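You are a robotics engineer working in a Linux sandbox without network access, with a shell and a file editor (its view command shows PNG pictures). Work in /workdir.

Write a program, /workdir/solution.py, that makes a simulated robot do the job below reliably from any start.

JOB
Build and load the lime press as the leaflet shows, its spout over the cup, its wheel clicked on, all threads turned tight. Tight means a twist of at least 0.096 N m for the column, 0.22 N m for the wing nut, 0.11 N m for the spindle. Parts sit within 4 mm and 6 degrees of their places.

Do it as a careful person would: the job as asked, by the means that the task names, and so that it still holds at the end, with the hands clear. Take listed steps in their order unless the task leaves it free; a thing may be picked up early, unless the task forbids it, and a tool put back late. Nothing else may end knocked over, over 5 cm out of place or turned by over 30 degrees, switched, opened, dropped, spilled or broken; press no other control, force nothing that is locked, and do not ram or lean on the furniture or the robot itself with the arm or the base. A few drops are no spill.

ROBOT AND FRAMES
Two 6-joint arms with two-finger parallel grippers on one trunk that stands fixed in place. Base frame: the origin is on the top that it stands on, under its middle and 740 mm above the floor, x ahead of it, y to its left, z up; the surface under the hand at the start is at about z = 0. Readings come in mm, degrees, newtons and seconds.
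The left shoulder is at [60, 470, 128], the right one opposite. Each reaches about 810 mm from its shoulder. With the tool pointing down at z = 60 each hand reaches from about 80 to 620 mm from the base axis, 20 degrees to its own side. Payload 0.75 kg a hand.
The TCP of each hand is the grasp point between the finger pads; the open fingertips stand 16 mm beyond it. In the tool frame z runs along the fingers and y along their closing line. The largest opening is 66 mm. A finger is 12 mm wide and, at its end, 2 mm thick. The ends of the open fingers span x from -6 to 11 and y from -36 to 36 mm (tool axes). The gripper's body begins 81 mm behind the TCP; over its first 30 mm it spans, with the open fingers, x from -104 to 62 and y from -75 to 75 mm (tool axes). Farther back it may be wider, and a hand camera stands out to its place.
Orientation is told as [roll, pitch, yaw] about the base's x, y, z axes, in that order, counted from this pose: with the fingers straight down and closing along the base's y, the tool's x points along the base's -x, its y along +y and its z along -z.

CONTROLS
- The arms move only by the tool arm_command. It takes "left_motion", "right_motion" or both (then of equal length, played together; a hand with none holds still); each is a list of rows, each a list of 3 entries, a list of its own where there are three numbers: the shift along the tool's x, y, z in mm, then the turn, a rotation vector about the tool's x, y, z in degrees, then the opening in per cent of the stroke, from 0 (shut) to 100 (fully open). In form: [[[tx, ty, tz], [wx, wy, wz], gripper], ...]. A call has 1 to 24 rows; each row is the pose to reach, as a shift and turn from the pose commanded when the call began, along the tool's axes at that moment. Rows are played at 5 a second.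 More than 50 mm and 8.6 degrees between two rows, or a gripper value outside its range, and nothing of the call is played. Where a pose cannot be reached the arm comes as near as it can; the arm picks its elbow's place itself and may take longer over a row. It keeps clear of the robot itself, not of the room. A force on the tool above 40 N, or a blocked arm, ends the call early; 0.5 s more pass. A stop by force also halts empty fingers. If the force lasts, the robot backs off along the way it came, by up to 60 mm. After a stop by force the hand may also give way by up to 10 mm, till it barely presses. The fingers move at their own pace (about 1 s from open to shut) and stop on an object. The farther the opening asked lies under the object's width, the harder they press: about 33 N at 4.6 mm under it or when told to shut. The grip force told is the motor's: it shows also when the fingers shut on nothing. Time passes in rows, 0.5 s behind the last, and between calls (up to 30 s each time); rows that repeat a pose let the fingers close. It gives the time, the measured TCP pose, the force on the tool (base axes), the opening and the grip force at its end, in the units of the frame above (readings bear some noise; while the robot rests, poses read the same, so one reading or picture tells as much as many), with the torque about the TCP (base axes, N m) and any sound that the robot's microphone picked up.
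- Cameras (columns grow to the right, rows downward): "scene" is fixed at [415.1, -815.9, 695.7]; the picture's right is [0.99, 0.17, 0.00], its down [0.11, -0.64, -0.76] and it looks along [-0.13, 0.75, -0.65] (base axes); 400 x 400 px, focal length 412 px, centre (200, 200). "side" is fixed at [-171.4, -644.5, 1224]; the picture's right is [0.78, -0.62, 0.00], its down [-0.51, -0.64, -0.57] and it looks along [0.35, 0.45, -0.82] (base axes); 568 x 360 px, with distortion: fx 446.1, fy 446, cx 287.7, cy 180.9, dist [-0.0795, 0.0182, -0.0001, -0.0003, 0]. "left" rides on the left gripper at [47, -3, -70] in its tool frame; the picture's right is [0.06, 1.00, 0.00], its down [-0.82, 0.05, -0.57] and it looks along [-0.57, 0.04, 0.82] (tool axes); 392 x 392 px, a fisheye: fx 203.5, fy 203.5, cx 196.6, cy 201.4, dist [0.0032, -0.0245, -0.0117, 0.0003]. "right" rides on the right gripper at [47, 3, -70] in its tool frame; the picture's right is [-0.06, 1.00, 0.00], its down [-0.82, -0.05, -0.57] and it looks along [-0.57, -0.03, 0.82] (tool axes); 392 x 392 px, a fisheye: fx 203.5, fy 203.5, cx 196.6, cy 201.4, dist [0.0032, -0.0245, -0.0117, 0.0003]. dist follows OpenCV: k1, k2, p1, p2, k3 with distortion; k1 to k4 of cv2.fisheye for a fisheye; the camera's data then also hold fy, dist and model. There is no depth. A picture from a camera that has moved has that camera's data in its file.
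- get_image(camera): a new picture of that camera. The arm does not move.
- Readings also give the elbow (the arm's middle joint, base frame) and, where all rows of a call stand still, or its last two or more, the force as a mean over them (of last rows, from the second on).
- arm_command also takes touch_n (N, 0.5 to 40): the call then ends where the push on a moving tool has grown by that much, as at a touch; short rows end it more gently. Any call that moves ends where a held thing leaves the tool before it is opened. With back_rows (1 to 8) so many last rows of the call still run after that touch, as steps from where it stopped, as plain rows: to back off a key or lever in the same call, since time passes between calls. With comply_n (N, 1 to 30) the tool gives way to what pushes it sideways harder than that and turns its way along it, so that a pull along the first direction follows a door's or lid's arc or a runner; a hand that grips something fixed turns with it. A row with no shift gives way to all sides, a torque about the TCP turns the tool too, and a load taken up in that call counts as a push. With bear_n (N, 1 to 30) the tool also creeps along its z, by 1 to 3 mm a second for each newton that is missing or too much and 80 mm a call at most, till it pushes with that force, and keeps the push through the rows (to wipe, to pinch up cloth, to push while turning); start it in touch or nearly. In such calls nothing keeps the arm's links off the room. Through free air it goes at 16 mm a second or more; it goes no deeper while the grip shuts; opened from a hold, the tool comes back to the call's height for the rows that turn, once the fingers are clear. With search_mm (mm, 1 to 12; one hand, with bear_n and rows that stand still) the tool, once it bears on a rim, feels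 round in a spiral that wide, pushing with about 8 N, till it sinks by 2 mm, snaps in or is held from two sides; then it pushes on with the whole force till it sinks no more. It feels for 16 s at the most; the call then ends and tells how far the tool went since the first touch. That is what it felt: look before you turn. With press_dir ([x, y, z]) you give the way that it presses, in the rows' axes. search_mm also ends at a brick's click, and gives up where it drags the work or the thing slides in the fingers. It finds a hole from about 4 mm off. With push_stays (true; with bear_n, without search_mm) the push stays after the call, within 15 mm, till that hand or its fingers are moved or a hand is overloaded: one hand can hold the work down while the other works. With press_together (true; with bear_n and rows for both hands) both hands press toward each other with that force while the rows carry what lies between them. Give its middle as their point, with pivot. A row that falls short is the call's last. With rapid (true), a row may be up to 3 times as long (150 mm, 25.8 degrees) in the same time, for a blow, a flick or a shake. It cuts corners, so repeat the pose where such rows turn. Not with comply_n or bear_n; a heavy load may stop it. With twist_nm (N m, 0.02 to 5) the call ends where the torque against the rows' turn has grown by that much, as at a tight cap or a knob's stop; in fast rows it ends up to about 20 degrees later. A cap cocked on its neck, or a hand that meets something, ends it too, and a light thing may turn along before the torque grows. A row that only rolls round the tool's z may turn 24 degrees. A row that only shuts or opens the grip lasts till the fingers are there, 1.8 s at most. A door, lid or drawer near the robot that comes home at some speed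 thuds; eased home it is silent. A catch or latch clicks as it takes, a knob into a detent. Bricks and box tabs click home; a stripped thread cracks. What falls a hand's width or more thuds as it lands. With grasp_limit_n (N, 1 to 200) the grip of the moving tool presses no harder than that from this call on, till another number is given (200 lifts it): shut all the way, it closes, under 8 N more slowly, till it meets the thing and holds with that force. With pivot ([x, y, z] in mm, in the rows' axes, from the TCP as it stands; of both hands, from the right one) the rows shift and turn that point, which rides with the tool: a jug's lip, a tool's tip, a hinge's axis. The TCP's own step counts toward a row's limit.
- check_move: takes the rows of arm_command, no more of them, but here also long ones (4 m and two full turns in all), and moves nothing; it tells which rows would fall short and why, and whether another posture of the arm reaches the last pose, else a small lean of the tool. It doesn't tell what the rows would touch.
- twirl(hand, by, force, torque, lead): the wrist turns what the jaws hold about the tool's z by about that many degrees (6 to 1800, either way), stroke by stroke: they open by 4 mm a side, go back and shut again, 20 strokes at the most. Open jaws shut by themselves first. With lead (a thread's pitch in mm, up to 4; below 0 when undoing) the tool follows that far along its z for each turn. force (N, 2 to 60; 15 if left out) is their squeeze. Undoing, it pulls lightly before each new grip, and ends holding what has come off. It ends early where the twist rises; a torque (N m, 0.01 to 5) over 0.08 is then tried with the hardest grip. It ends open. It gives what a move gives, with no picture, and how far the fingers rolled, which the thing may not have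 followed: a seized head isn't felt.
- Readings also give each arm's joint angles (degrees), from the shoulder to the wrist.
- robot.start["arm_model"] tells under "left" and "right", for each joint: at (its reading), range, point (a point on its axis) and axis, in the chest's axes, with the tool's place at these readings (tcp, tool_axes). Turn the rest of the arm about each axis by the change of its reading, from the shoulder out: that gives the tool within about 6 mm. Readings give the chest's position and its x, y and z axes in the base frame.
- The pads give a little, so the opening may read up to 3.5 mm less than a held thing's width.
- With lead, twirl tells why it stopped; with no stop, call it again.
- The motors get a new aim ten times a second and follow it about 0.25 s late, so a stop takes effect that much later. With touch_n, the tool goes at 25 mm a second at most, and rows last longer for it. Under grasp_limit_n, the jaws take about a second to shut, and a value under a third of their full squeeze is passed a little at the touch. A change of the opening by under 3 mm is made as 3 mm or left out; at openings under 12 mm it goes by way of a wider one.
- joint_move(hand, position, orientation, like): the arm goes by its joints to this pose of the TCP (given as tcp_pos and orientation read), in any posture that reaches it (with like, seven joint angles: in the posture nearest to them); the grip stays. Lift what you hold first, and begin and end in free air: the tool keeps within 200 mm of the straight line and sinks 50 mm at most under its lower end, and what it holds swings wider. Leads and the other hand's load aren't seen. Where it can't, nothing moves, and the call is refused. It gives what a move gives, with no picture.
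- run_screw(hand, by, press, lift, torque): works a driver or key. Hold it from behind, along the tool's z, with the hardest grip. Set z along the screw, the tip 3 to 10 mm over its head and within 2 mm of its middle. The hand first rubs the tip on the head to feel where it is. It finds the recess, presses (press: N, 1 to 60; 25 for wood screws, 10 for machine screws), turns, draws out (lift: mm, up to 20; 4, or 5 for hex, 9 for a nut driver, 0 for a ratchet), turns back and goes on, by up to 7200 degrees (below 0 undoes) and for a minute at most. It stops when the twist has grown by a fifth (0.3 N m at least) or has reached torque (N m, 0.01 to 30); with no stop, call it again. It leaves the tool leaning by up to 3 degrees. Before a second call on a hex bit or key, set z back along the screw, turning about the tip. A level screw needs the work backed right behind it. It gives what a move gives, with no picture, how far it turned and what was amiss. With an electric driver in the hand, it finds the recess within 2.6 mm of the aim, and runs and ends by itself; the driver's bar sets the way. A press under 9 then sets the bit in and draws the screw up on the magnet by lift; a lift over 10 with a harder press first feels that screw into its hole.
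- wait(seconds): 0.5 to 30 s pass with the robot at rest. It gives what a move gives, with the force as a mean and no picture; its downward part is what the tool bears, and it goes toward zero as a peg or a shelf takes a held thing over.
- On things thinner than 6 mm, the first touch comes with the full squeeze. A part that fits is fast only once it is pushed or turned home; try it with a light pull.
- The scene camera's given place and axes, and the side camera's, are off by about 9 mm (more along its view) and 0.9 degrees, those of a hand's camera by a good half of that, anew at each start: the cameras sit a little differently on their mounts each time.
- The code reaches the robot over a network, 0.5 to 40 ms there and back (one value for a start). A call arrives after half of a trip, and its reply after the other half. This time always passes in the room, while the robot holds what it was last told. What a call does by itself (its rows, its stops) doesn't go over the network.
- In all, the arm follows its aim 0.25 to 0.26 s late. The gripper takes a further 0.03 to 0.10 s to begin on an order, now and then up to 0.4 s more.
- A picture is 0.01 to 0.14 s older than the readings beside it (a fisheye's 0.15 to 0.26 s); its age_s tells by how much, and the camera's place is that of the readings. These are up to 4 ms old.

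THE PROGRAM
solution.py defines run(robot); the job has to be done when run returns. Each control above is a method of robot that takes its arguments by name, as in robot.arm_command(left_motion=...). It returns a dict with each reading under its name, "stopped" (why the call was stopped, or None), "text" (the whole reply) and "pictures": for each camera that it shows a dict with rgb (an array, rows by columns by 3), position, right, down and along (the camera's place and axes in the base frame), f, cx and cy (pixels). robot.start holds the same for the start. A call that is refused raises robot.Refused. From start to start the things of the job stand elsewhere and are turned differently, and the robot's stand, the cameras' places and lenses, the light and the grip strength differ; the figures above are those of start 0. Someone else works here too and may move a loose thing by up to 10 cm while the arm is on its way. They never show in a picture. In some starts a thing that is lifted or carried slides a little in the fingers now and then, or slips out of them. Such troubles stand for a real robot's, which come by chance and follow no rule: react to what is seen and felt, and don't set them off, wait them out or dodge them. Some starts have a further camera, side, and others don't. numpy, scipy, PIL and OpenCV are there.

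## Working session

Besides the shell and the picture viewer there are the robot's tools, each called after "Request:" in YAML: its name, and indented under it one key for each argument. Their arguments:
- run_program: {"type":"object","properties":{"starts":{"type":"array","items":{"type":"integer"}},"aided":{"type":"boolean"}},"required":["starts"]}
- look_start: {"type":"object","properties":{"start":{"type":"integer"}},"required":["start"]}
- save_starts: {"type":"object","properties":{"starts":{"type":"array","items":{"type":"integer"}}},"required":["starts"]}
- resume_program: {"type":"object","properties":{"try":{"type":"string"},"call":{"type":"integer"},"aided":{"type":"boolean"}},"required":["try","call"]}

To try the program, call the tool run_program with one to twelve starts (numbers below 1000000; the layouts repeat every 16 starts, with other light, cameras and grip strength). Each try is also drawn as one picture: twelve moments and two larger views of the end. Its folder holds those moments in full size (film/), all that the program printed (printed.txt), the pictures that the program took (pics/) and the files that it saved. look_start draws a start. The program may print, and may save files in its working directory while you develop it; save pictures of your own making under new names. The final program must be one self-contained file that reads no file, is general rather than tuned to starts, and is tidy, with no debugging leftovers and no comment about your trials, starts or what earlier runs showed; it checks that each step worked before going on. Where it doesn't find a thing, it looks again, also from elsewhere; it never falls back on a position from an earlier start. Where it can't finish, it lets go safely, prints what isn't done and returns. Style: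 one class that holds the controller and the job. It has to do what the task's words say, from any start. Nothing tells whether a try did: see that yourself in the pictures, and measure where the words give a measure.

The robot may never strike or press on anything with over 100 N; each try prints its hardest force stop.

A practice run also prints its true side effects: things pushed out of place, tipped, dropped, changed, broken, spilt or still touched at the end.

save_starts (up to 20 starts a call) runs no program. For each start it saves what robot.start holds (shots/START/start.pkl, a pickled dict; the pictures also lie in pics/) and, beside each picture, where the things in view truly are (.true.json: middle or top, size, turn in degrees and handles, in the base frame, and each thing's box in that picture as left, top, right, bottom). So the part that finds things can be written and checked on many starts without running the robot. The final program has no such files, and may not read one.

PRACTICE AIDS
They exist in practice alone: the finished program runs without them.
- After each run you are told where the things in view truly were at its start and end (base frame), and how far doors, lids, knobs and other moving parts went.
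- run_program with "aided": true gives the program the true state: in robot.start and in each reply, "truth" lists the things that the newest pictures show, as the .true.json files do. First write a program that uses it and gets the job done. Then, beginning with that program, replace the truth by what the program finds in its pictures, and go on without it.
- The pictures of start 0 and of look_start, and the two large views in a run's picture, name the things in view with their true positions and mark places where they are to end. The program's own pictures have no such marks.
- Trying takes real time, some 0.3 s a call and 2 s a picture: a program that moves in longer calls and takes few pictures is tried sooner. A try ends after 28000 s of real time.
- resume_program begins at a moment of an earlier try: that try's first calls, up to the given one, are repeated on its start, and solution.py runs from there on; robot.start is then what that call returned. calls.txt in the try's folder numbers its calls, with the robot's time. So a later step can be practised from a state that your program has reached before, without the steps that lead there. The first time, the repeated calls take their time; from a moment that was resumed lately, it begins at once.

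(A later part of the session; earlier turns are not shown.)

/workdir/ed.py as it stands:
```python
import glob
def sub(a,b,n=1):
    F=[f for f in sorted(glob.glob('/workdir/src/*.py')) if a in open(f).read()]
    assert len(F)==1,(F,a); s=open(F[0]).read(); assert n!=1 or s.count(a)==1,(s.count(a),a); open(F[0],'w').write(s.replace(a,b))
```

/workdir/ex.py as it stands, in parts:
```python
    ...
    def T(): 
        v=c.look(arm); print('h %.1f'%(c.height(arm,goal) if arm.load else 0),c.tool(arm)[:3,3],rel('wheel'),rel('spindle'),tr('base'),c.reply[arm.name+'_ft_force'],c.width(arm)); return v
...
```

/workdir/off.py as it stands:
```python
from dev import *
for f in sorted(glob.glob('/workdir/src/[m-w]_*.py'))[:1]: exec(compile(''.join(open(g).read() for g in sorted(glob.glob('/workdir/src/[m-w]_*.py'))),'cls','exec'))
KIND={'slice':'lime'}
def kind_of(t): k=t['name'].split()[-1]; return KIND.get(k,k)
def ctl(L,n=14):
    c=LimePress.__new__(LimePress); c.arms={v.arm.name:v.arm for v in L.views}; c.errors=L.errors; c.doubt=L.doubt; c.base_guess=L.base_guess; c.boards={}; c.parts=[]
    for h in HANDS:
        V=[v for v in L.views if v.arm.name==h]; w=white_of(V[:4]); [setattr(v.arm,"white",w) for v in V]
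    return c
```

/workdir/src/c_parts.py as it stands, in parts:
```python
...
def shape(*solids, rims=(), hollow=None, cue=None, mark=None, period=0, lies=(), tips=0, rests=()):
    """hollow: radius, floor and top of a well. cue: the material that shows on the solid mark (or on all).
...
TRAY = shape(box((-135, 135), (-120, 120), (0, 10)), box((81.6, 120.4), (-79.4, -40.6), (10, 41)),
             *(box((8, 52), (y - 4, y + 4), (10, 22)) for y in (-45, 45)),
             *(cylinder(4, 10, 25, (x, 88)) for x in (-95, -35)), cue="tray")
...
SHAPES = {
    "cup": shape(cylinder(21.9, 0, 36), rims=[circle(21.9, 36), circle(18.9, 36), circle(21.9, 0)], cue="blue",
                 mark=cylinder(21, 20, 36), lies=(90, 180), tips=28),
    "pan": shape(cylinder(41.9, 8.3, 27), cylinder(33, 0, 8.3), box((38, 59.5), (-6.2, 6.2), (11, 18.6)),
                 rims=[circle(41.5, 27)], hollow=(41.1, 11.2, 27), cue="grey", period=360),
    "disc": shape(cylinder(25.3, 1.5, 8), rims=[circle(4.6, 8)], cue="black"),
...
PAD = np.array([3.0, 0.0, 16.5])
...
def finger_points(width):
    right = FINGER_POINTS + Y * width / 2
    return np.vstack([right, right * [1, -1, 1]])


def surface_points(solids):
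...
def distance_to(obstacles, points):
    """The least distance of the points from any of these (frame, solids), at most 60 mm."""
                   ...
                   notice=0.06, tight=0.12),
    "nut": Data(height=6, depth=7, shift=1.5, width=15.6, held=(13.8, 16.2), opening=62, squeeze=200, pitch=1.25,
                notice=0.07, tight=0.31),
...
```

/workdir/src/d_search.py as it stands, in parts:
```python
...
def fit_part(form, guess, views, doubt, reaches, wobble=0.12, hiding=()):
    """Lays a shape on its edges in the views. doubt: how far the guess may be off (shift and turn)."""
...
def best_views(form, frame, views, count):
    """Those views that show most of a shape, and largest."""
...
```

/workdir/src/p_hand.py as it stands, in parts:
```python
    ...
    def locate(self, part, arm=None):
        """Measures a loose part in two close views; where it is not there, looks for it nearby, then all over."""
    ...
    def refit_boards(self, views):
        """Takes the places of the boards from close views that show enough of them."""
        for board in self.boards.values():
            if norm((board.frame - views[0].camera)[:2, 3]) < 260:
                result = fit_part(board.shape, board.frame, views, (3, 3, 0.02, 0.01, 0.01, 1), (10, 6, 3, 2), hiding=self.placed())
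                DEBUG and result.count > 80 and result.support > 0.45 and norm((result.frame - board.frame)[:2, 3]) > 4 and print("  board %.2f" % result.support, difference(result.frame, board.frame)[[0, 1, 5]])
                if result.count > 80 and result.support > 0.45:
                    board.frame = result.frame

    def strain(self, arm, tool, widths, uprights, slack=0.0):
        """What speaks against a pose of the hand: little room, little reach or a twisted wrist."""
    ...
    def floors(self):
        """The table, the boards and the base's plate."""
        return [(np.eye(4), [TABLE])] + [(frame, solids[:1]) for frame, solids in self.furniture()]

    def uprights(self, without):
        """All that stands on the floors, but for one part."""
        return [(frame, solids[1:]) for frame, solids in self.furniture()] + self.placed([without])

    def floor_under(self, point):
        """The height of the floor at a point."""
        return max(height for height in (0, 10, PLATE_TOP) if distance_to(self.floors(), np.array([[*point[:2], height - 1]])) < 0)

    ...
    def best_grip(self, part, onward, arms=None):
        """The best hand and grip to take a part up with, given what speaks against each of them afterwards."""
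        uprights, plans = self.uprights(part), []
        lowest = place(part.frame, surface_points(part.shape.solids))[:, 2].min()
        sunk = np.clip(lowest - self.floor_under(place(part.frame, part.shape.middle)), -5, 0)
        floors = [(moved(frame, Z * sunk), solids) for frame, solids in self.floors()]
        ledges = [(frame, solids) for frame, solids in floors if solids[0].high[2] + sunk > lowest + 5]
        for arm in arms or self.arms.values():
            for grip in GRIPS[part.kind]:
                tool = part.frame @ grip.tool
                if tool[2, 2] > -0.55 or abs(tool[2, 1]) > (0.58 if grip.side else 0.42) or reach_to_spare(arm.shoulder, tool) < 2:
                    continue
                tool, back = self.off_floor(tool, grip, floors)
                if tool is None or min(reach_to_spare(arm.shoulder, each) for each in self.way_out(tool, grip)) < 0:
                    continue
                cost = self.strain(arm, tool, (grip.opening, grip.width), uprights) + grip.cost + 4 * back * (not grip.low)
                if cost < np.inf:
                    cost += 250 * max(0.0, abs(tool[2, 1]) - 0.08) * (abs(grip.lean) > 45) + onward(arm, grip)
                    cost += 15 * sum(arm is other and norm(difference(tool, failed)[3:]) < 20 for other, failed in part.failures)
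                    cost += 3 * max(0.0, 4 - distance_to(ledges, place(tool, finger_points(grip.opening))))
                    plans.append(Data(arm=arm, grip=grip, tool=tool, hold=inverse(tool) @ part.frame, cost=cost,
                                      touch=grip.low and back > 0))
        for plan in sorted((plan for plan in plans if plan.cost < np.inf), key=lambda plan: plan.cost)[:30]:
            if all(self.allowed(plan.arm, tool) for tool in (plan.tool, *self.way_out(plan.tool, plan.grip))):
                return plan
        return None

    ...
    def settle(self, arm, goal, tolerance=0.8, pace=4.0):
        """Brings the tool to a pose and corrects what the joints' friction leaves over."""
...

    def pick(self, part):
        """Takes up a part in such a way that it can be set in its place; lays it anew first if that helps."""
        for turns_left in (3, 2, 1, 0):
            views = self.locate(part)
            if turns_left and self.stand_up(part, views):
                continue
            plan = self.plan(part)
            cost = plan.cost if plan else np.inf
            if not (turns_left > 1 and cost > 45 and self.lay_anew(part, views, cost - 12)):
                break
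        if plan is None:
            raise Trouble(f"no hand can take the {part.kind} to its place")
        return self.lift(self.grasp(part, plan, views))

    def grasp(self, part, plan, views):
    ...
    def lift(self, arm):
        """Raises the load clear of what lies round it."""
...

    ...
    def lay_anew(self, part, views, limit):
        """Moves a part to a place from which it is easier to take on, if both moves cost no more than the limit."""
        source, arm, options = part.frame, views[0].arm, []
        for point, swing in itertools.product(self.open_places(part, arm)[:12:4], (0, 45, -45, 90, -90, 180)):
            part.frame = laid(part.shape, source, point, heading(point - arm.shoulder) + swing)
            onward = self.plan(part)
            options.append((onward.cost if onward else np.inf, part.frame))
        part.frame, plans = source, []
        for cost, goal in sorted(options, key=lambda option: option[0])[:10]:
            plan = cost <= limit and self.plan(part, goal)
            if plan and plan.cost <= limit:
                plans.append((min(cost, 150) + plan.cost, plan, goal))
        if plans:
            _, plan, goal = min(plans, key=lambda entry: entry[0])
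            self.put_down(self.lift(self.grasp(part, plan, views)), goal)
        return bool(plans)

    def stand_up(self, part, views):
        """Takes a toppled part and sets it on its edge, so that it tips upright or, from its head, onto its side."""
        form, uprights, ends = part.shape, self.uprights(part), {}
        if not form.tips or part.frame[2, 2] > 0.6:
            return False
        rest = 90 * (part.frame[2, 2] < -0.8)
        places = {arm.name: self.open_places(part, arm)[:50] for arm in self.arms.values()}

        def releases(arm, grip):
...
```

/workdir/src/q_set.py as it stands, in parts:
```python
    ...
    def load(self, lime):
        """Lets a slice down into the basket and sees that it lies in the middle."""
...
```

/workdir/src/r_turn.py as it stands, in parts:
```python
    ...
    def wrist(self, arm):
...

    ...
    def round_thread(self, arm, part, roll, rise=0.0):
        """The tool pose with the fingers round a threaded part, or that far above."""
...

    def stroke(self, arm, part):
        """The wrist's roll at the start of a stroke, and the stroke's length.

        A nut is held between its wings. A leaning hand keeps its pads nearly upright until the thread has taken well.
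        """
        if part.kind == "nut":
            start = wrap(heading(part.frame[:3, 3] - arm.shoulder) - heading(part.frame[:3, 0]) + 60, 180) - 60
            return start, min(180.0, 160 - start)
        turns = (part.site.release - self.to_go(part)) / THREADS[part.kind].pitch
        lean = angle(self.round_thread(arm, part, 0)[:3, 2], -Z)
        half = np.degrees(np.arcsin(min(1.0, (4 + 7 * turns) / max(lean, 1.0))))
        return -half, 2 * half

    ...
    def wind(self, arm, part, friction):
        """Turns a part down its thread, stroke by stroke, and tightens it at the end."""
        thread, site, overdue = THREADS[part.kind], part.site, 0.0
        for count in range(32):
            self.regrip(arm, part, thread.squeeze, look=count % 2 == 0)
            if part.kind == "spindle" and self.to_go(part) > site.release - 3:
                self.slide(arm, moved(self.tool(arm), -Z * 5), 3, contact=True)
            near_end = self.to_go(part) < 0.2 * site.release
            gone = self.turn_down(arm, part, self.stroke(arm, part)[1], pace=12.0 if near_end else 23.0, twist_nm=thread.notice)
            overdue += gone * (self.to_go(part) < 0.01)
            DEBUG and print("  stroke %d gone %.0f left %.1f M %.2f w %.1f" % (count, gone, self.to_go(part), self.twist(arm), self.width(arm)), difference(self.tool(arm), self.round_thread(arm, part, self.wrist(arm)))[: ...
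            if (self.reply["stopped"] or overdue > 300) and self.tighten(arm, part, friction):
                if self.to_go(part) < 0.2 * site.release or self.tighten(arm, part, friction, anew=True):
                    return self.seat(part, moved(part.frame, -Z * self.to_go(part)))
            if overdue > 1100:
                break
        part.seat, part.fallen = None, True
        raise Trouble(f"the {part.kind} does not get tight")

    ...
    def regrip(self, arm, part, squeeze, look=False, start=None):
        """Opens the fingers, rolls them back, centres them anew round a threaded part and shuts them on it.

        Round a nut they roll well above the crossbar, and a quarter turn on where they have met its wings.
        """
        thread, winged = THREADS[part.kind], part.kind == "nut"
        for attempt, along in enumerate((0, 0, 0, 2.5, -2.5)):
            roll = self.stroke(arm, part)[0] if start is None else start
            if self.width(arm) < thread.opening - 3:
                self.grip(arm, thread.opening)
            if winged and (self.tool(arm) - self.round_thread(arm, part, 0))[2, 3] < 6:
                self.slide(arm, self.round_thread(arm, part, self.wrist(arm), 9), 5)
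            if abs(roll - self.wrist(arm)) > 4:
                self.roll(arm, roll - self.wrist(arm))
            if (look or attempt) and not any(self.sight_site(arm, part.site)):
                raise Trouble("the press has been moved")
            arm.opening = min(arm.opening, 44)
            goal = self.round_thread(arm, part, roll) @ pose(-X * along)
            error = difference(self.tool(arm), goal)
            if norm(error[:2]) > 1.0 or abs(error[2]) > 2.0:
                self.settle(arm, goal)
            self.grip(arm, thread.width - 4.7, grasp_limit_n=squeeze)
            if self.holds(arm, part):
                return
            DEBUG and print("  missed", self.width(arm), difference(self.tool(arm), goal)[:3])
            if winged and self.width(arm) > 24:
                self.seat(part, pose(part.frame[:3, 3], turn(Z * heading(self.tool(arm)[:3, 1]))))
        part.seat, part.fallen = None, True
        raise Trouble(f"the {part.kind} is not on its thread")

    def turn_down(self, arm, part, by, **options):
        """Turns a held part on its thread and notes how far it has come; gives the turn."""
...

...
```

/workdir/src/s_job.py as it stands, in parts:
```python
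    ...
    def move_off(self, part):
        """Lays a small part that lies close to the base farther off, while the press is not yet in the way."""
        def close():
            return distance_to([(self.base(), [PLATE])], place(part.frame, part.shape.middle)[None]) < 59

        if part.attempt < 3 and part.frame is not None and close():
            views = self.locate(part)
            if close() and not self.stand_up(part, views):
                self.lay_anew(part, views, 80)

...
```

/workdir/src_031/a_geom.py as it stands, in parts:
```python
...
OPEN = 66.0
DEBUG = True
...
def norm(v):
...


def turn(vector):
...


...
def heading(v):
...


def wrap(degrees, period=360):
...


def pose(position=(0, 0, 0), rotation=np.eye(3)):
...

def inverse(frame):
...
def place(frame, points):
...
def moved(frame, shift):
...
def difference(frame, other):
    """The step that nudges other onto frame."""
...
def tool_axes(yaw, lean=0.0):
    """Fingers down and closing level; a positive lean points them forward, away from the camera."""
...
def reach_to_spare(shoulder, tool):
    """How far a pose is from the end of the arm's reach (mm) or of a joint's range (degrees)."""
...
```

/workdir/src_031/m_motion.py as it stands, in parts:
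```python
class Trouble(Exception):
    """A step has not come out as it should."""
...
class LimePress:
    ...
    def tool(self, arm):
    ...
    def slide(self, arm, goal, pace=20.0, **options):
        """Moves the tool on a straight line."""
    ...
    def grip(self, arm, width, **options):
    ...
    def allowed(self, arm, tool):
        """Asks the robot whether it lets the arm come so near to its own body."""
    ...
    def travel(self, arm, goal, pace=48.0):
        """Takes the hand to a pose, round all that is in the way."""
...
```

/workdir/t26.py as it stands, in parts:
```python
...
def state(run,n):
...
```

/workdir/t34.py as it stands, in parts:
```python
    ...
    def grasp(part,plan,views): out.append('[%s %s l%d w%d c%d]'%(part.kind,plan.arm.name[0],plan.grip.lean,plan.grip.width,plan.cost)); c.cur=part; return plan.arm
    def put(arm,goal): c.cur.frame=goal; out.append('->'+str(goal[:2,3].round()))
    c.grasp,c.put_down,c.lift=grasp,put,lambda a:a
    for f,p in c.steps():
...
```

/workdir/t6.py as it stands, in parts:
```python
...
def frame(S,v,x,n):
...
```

```bash
cd /workdir && cat > e3.py <<'E'
from ed import sub
sub("held=(13.8, 16.2), opening=62,","held=(13.8, 16.2), opening=44,")
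sub('''            if winged and (self.tool(arm) - self.round_thread(arm, part, 0))[2, 3] < 6:
                self.slide(arm, self.round_thread(arm, part, self.wrist(arm), 9), 5)
''','''            if winged:
                arm.opening = 62
                self.slide(arm, self.round_thread(arm, part, self.wrist(arm), 9), 5)
''')
sub("            arm.opening = min(arm.opening, 44)\n","            arm.opening = thread.opening\n")
sub('''            gone = self.turn_down(arm, part, self.stroke(arm, part)[1], pace=12.0 if near_end else 23.0, twist_nm=thread.notice)''',
'''            length = min(self.stroke(arm, part)[1], 160 - self.wrist(arm))
            gone = self.turn_down(arm, part, length, pace=12.0 if near_end else 23.0, twist_nm=thread.notice)''')
sub('''            start = wrap(heading(part.frame[:3, 3] - arm.shoulder) - heading(part.frame[:3, 0]) + 60, 180) - 60
            return start, min(180.0, 160 - start)''','''            return wrap(heading(part.frame[:3, 3] - arm.shoulder) - heading(part.frame[:3, 0]) + 60, 180) - 60, 180.0''')
E
python3 e3.py; sed -i 's/def put(arm,goal): c.cur.frame=goal; out.append(.->.+str(goal\[:2,3\].round()))/def put(arm,goal,on_edge=False): c.cur.frame=goal; out.append("->"+str(goal[:3,3].round()))/' t34.py; nproc; (python3 t34.py 1 0 1 2 4 > o1.txt 2>&1 &  python3 t34.py 1 5 6 7 10 11 > o2.txt 2>&1; wait); cat o1.txt o2.txt
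```

```text
2
  stand up at [ 293.35 -236.65   14.34] tilt 34 tool [ 0.   -8.33 -5.53]
0 stock 14s missing [] d12 d10 [nut r l-15 w9 c50] ->[ 293. -237.   14.] [nut r l20 w39 c13] no hand can take the nut to its place [spindle r l-64 w28 c34]
  stand up at [ 282.15 -283.59   11.63] tilt 12 tool [-6.95 -0.   -7.19]
  stand up at [ 312.79 -257.88   14.34] tilt 34 tool [ 0.   -8.33 -5.53]
1 stock 13s missing [] d1 d3 close24 (5s) [nut r l56 w39 c26] ->[ 282. -284.   12.] [nut r l-30 w39 c15] [nut r l0 w9 c47] ->[ 313. -258.   14.] [nut r l0 w39 c2] [spindle r l90 w11 c73] (5s)
  stand up at [ 313.72 -377.65   14.34] tilt 34 tool [ 0.    8.33 -5.53]
2 stock 16s missing [] d5 d6 [nut r l0 w9 c47] ->[ 314. -378.   14.] [nut r l20 w39 c11] [nut r l0 w39 c2] [spindle r l56 w28 c33]
  stand up at [ 260.75 -183.3    14.34] tilt 34 tool [ 0.    8.33 -5.53]
  stand up at [ 483.47 -395.33    5.04] tilt 40 tool [ 0.    7.66 -6.43]
4 stock 15s missing [] d4 d8 close24 [nut r l0 w9 c59] ->[ 261. -183.   14.] [nut r l0 w9 c58] ->[ 483. -395.    5.] [nut r l46 w39 c24] [nut r l20 w39 c10] [spindle r l46 w28 c12]
5 stock 14s missing [] d4 d6 no hand can take the nut to its place [nut r l10 w39 c6] [spindle r l46 w28 c22]
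  stand up at [ 330.32 -280.72   14.34] tilt 34 tool [ 0.   -8.33 -5.53]
6 stock 14s missing [] d7 d6 close53 [spindle r l64 w28 c68] ->[ 350. -495.    6.] (6s) [nut r l0 w9 c46] ->[ 330. -281.   14.] [nut r l38 w39 c21] (5s) [nut r l10 w15 c5] [spindle r l46 w28 c11]
  stand up at [ 281.17 -315.13   14.34] tilt 34 tool [ 0.   -8.33 -5.53]
7 stock 15s missing [] d2 d2 [nut r l-15 w9 c49] ->[ 281. -315.   14.] [nut r l-20 w15 c17] [nut r l0 w39 c0] [spindle r l75 w11 c78] (7s)
  stand up at [ 297.55 -303.66   14.34] tilt 34 tool [-0.   -8.33 -5.53]
10 stock 15s missing [] d5 d7 [nut r l-15 w9 c58] ->[ 298. -304.   14.] [nut r l-20 w39 c11] [nut r l0 w39 c1] [spindle r l30 w28 c13]
  stand up at [ 312.79 -257.88   14.34] tilt 34 tool [ 0.   -8.33 -5.53]
  stand up at [ 407.69 -343.45   14.34] tilt 34 tool [ 0.    8.33 -5.53]
11 stock 14s missing [] d7 d7 [nut r l-15 w9 c46] ->[ 313. -258.   14.] [nut r l38 w15 c26] [nut r l0 w9 c53] ->[ 408. -343.   14.] [nut r l10 w39 c5] [spindle r l64 w11 c84] (6s)
```

```bash
cd /workdir && cat > t42.py <<'E'
from off import *
from t26 import state
for run,n in (('031_start0',None),('030_start5',None),('031_start4',956)):
    S=pickle.load(open(f'runs/{run}/states.pkl','rb')); n=n or sorted(S)[0]
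    c=state(run,n); L=load(run); T=c.boards['tray'].frame
    print(run,'tray',T[:3,3],heading(T[:3,0]),[ (place(inverse(T)@p.frame,p.shape.middle),T[:3,:3].T@p.frame[:3,2]) for p in c.parts if p.kind=='nut'])
    V=L.views
    for i in range(20,len(V)-1):
        if V[i].tag=='look_at' and V[i+1].tag=='look_at' and V[i-1].tag!='look_at' and norm((V[i].camera-T)[:2,3])<260:
            hid=[(f,SHAPES[k].solids) for k,f in V[i].parts if f is not None]
            r=fit_part(TRAY,T,V[i:i+2],(3,3,0.02,0.01,0.01,1),(10,6,3,2),hiding=hid)
            print('  ',i,'%.2f %d'%(r.support,r.count),difference(r.frame,T)[[0,1,5]])
    r=[fit_part(TRAY,T,best_views(TRAY,T,V[:20],k),(3,3,0.02,0.01,0.01,1),(10,6,3,2)) for k in (4,8)]
    print('  survey',[(round(x.support,2),difference(x.frame,T)[[0,1,5]]) for x in r])
E
python3 t42.py | cut -c1-260
```

```text
031_start0 tray [ 327.57 -284.32   -0.  ] 1.1429374390867202 [(array([ 68.45, -40.15,  19.6 ]), array([ 0.82, -0.57,  0.02])), (array([-128.68,  -97.34,   20.04]), array([-0.75, -0.66,  0.1 ]))]
   43 0.75 197 [0.98 0.22 0.19]
   88 0.78 503 [-1.08  0.49 -0.22]
   97 0.66 590 [-1.18  1.18 -0.17]
   114 0.62 562 [-1.96  0.58  0.17]
   118 0.68 684 [-1.75  0.68 -0.06]
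   121 0.63 678 [-1.37  1.48  0.05]
   124 0.67 686 [-1.48  1.31  0.05]
   127 0.34 633 [6.09 0.12 0.66]
   130 0.32 702 [4.61 0.24 0.63]
   133 0.10 678 [ 0.64  7.45 -1.43]
  survey [(0.73, array([ 0.09, -0.1 ,  0.01])), (0.74, array([ 0.21, -0.36, -0.  ]))]
030_start5 tray [ 373.92 -236.55   -0.08] -0.12371399174487069 [(array([ 69.37, -73.09,  19.28]), array([-1.  , -0.04, -0.01])), (array([-94.73,  19.98,  21.47]), array([-0.03, -0.03,  1.  ]))]
   31 0.97 72 [ 0.22  0.95 -0.41]
   37 0.93 61 [ 0.38  1.18 -0.42]
   43 0.77 101 [ 0.64  0.3  -0.17]
   49 0.64 111 [ 2.21 -2.74  1.3 ]
   55 0.57 124 [ 0.96 -2.66  1.2 ]
   61 0.73 380 [-0.05  0.3  -0.09]
   70 0.66 545 [-0.47 -0.36  0.1 ]
   78 0.64 569 [-0.58  1.27 -0.26]
   83 0.64 449 [-0.82  1.32 -0.14]
   95 0.54 458 [-1.69  1.8  -0.22]
   107 0.64 624 [-1.12  2.24 -0.12]
   118 0.62 342 [-1.78  1.82  0.06]
   127 0.62 414 [-3.05  1.74  0.02]
  survey [(0.51, array([ 0.4 , -1.24, -0.06])), (0.56, array([ 0.31, -1.15, -0.13]))]
031_start4 tray [ 364.47 -183.7    -0.16] -3.835184111814167 [(array([-157.56,  -93.07,    7.45]), array([-0.54,  0.84, -0.01])), (array([  45.76, -312.39,    9.11]), array([ 1.  , -0.02,  0.  ]))]
   20 0.53 377 [-0.99 -1.79 -0.08]
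   64 0.73 133 [-1.26 -1.97 -0.24]
   86 0.62 179 [-0.63 -4.05  1.  ]
   92 0.76 366 [-0.81  0.47 -0.06]
   116 0.69 548 [ 0.14  0.53 -0.04]
   125 0.69 712 [-0.27 -0.06 -0.26]
   130 0.71 287 [-1.06 -0.13  0.03]
   144 0.71 276 [ 2.41 -0.32 -0.05]
   169 0.95 47 [ 3.8   4.7  -0.04]
   172 0.91 51 [ 4.01  4.58 -0.05]
  survey [(0.57, array([-0.52, -1.77,  0.01])), (0.56, array([-0.19, -1.1 ,  0.07]))]
```

```bash
cd /workdir && cat > e4.py <<'E'
from ed import sub
sub('''                if tool[2, 2] > -0.55 or abs(tool[2, 1]) > (0.58 if grip.side else 0.42) or reach_to_spare(arm.shoulder, tool) < 2:''',
'''                slope = 0.58 if grip.side else 0.2 if abs(grip.lean) > 45 else 0.42
                if tool[2, 2] > -0.55 or abs(tool[2, 1]) > slope or reach_to_spare(arm.shoulder, tool) < 2:''')
sub('''        for turns_left in (3, 2, 1, 0):
            views = self.locate(part)
            if turns_left and self.stand_up(part, views):
                continue
            plan = self.plan(part)
            cost = plan.cost if plan else np.inf
            if not (turns_left > 1 and cost > 45 and self.lay_anew(part, views, cost - 12)):
                break
        if plan is None:
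            raise Trouble(f"no hand can take the {part.kind} to its place")
        return self.lift(self.grasp(part, plan, views))
''','''        relaid = False
        for _ in range(5):
            views = self.locate(part)
            if self.stand_up(part, views):
                continue
            plan = self.plan(part)
            cost = plan.cost if plan else np.inf
            if cost > 45 and not (relaid and plan) and self.lay_anew(part, views, cost - 12):
                relaid = True
            elif plan:
                return self.lift(self.grasp(part, plan, views))
            elif not self.nudge(part, views[0].arm):
                break
        raise Trouble(f"no hand can take the {part.kind} to its place")
''')
sub('''        source, arm, options = part.frame, views[0].arm, []
''','''        source, arm, options = part.frame, views[0].arm, []
        if part.shape.tips and source[2, 2] < 0.6:
            return False
''')
sub('''    def stand_up(self, part, views):''','''    def nudge(self, part, arm):
        """Pushes a part that no grip can get at across its floor with the shut fingers, to where it has more room."""
        body, middle = [(part.frame, part.shape.solids)], place(part.frame, part.shape.middle)
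        floor, points, fingers = self.floor_under(middle), place(part.frame, surface_points(part.shape.solids)), finger_points(0)
        obstacles = self.uprights(part) + [(frame, solids) for frame, solids in self.floors() if solids[0].high[2] > floor + 5]
        now, options = distance_to(obstacles, points), []
        for yaw in range(0, 360, 15):
            way = turn(Z * yaw) @ X
            rooms = [distance_to(obstacles, points + way * gone) for gone in (6, 14, 24)]
            if min(rooms) < min(now - 1, 1.0):
                continue
            for spin, lean in itertools.product((0, 90, 180, 270), (0, 20, -20)):
                axes = tool_axes(yaw + spin, lean)
                start = pose([*middle[:2], floor + 4] - axes @ PAD, axes)
                while distance_to(body, place(start, fingers)) < 4:
                    start = moved(start, -2 * way)
                cost = sum(self.strain(arm, moved(start, shift), [0], obstacles) for shift in (Z * 35, 0, way * 15, way * 30))
                cost += 40 * (self.floor_under(middle + way * 35) != floor) - 4 * min(rooms[-1], 20)
                cost += 30 * sum(norm(difference(start, failed)) < 20 for _, failed in part.failures)
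                options.append((cost, start, way))
        for cost, start, way in sorted(options, key=lambda option: option[0])[:5]:
            if cost < np.inf and self.allowed(arm, start):
                DEBUG and print("  nudge", way, start[:3, 3], "cost %.0f" % cost)
                part.failures.append((arm, start))
                self.grip(arm, 0, grasp_limit_n=200)
                self.travel(arm, moved(start, Z * 35))
                self.slide(arm, moved(start, Z * 4), 6, touch_n=14)
                self.settle(arm, start, 1.5)
                self.slide(arm, moved(start, way * 30), 4, touch_n=14)
                self.slide(arm, moved(self.tool(arm), Z * 35 - way * 6), 10)
                self.grip(arm, OPEN)
                part.frame, part.fallen = moved(part.frame, way * 22), True
                return True
        return False

    def stand_up(self, part, views):''')
sub('''                DEBUG and result.count > 80 and''','''                DEBUG and result.count > 150 and''')
sub('''                if result.count > 80 and result.support > 0.45:''','''                if result.count > 150 and result.support > 0.45:''')
sub('''            if close() and not self.stand_up(part, views):
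                self.lay_anew(part, views, 80)''','''            if close() and not self.stand_up(part, views):
                self.lay_anew(part, views, 80)''')
E
python3 e4.py; python3 - <<'E'
s=open('/workdir/t34.py').read()
s=s.replace("c.grasp,c.put_down,c.lift=grasp,put,lambda a:a","c.grasp,c.put_down,c.lift=grasp,put,lambda a:a; c.grip=c.travel=c.slide=c.settle=lambda *a,**k:0; c.tool=lambda a:np.eye(4)")
open('/workdir/t34.py','w').write(s)
E
(python3 t34.py 1 0 5 > o1.txt 2>&1 &  python3 t34.py -1 0 5 1 > o2.txt 2>&1; wait); cat o1.txt o2.txt
```

```text
  stand up at [ 293.35 -236.65   14.34] tilt 34 tool [ 0.   -8.33 -5.53]
  nudge [0.5  0.87 0.  ] [ 374.5  -348.65   30.5 ] cost -5
  stand up at [ 293.35 -236.65   14.34] tilt 34 tool [ 0.   -8.33 -5.53]
0 stock 15s missing [] d12 d10 [nut r l-15 w9 c50] ->[ 293. -237.   14.] [nut r l20 w39 c13] [nut r l-45 w9 c54] ->[ 293. -237.   14.] [nut r l0 w15 c3] (5s) [spindle r l-64 w28 c34]
  nudge [-0.26  0.97  0.  ] [ 444.52 -335.78   30.53] cost 7
  nudge [-0. -1.  0.] [ 434.31 -248.29   28.48] cost -3
  nudge [-0.26 -0.97  0.  ] [ 437.79 -284.84   30.53] cost -23
  stand up at [ 345.79 -305.     14.34] tilt 34 tool [ 0.    8.33 -5.53]
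5 stock 17s missing [] d4 d6 [nut r l30 w9 c53] ->[ 346. -305.   14.] [nut r l38 w39 c17] (7s) [nut r l10 w39 c6] [spindle r l46 w28 c22]
  stand up at [ 293.35 -236.65   14.34] tilt 34 tool [-0.   -8.33 -5.53]
  stand up at [ 351.3  -363.97   14.34] tilt 34 tool [ 0.    8.33 -5.53]
0 stock 14s missing [] d12 d10 [nut r l0 w9 c48] ->[ 293. -237.   14.] [nut r l20 w39 c11] [nut r l30 w9 c78] ->[ 351. -364.   14.] [nut r l0 w15 c1] [spindle r l-64 w28 c34]
  nudge [-0.26  0.97  0.  ] [ 443.48 -331.91   30.53] cost 7
  nudge [-0. -1.  0.] [ 434.31 -251.75   30.5 ] cost -1
  nudge [-0.26 -0.97  0.  ] [ 438.82 -280.97   30.53] cost -20
  stand up at [ 330.32 -280.72   14.34] tilt 34 tool [-0.   -8.33 -5.53]
5 stock 16s missing [] d4 d6 [nut r l0 w9 c46] ->[ 330. -281.   14.] [nut r l38 w39 c21] (8s) [nut r l10 w39 c6] [spindle r l46 w28 c22]
  stand up at [ 282.15 -283.59   11.63] tilt 12 tool [-6.95 -0.   -7.19]
  stand up at [ 312.79 -257.88   14.34] tilt 34 tool [ 0.    8.33 -5.53]
1 stock 16s missing [] d1 d3 close24 (5s) [nut r l56 w39 c26] ->[ 282. -284.   12.] [nut r l-30 w39 c15] [nut r l-30 w9 c59] ->[ 313. -258.   14.] [nut r l0 w15 c1] [spindle r l90 w11 c73] (5s)
```

```bash
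cd /workdir; wc src/*.py; cat build.sh
```

```text
   148    686   5090 src/a_geom.py
   258   1619  12348 src/b_vision.py
   201   1611  11862 src/c_parts.py
   345   2427  19097 src/d_search.py
   249   1507  13002 src/m_motion.py
   134    719   6708 src/n_sight.py
    43    337   2906 src/o_stock.py
   409   2976  25313 src/p_hand.py
   238   1600  13363 src/q_set.py
   186   1139  10245 src/r_turn.py
   109    598   5813 src/s_job.py
    63    327   4105 src/x_dbg.py
     4      3     47 src/z_run.py
  2387  15549 129899 total
#!/bin/bash
# build.sh [experiment file [try:call ...]]
cd /workdir; if [ -n "$1" ]; then cat src/[a-w]_*.py src/x_dbg.py $1 > solution.py; else cat src/[a-w]_*.py src/z_*.py > solution.py; fi
for a in "${@:2}"; do python3 -c "
import pickle,base64
t,n='$a'.split(':'); n=int(n); T=float([l for l in open('runs/%s/calls.txt'%t) if l.split()[:1]==[str(n)]][0].split()[1])
print('RESUME.append((%r,%d,%r))'%(T,n,base64.b64encode(pickle.load(open('runs/%s/states.pkl'%t,'rb'))[n])))" >> solution.py; done
python3 -m py_compile solution.py
```

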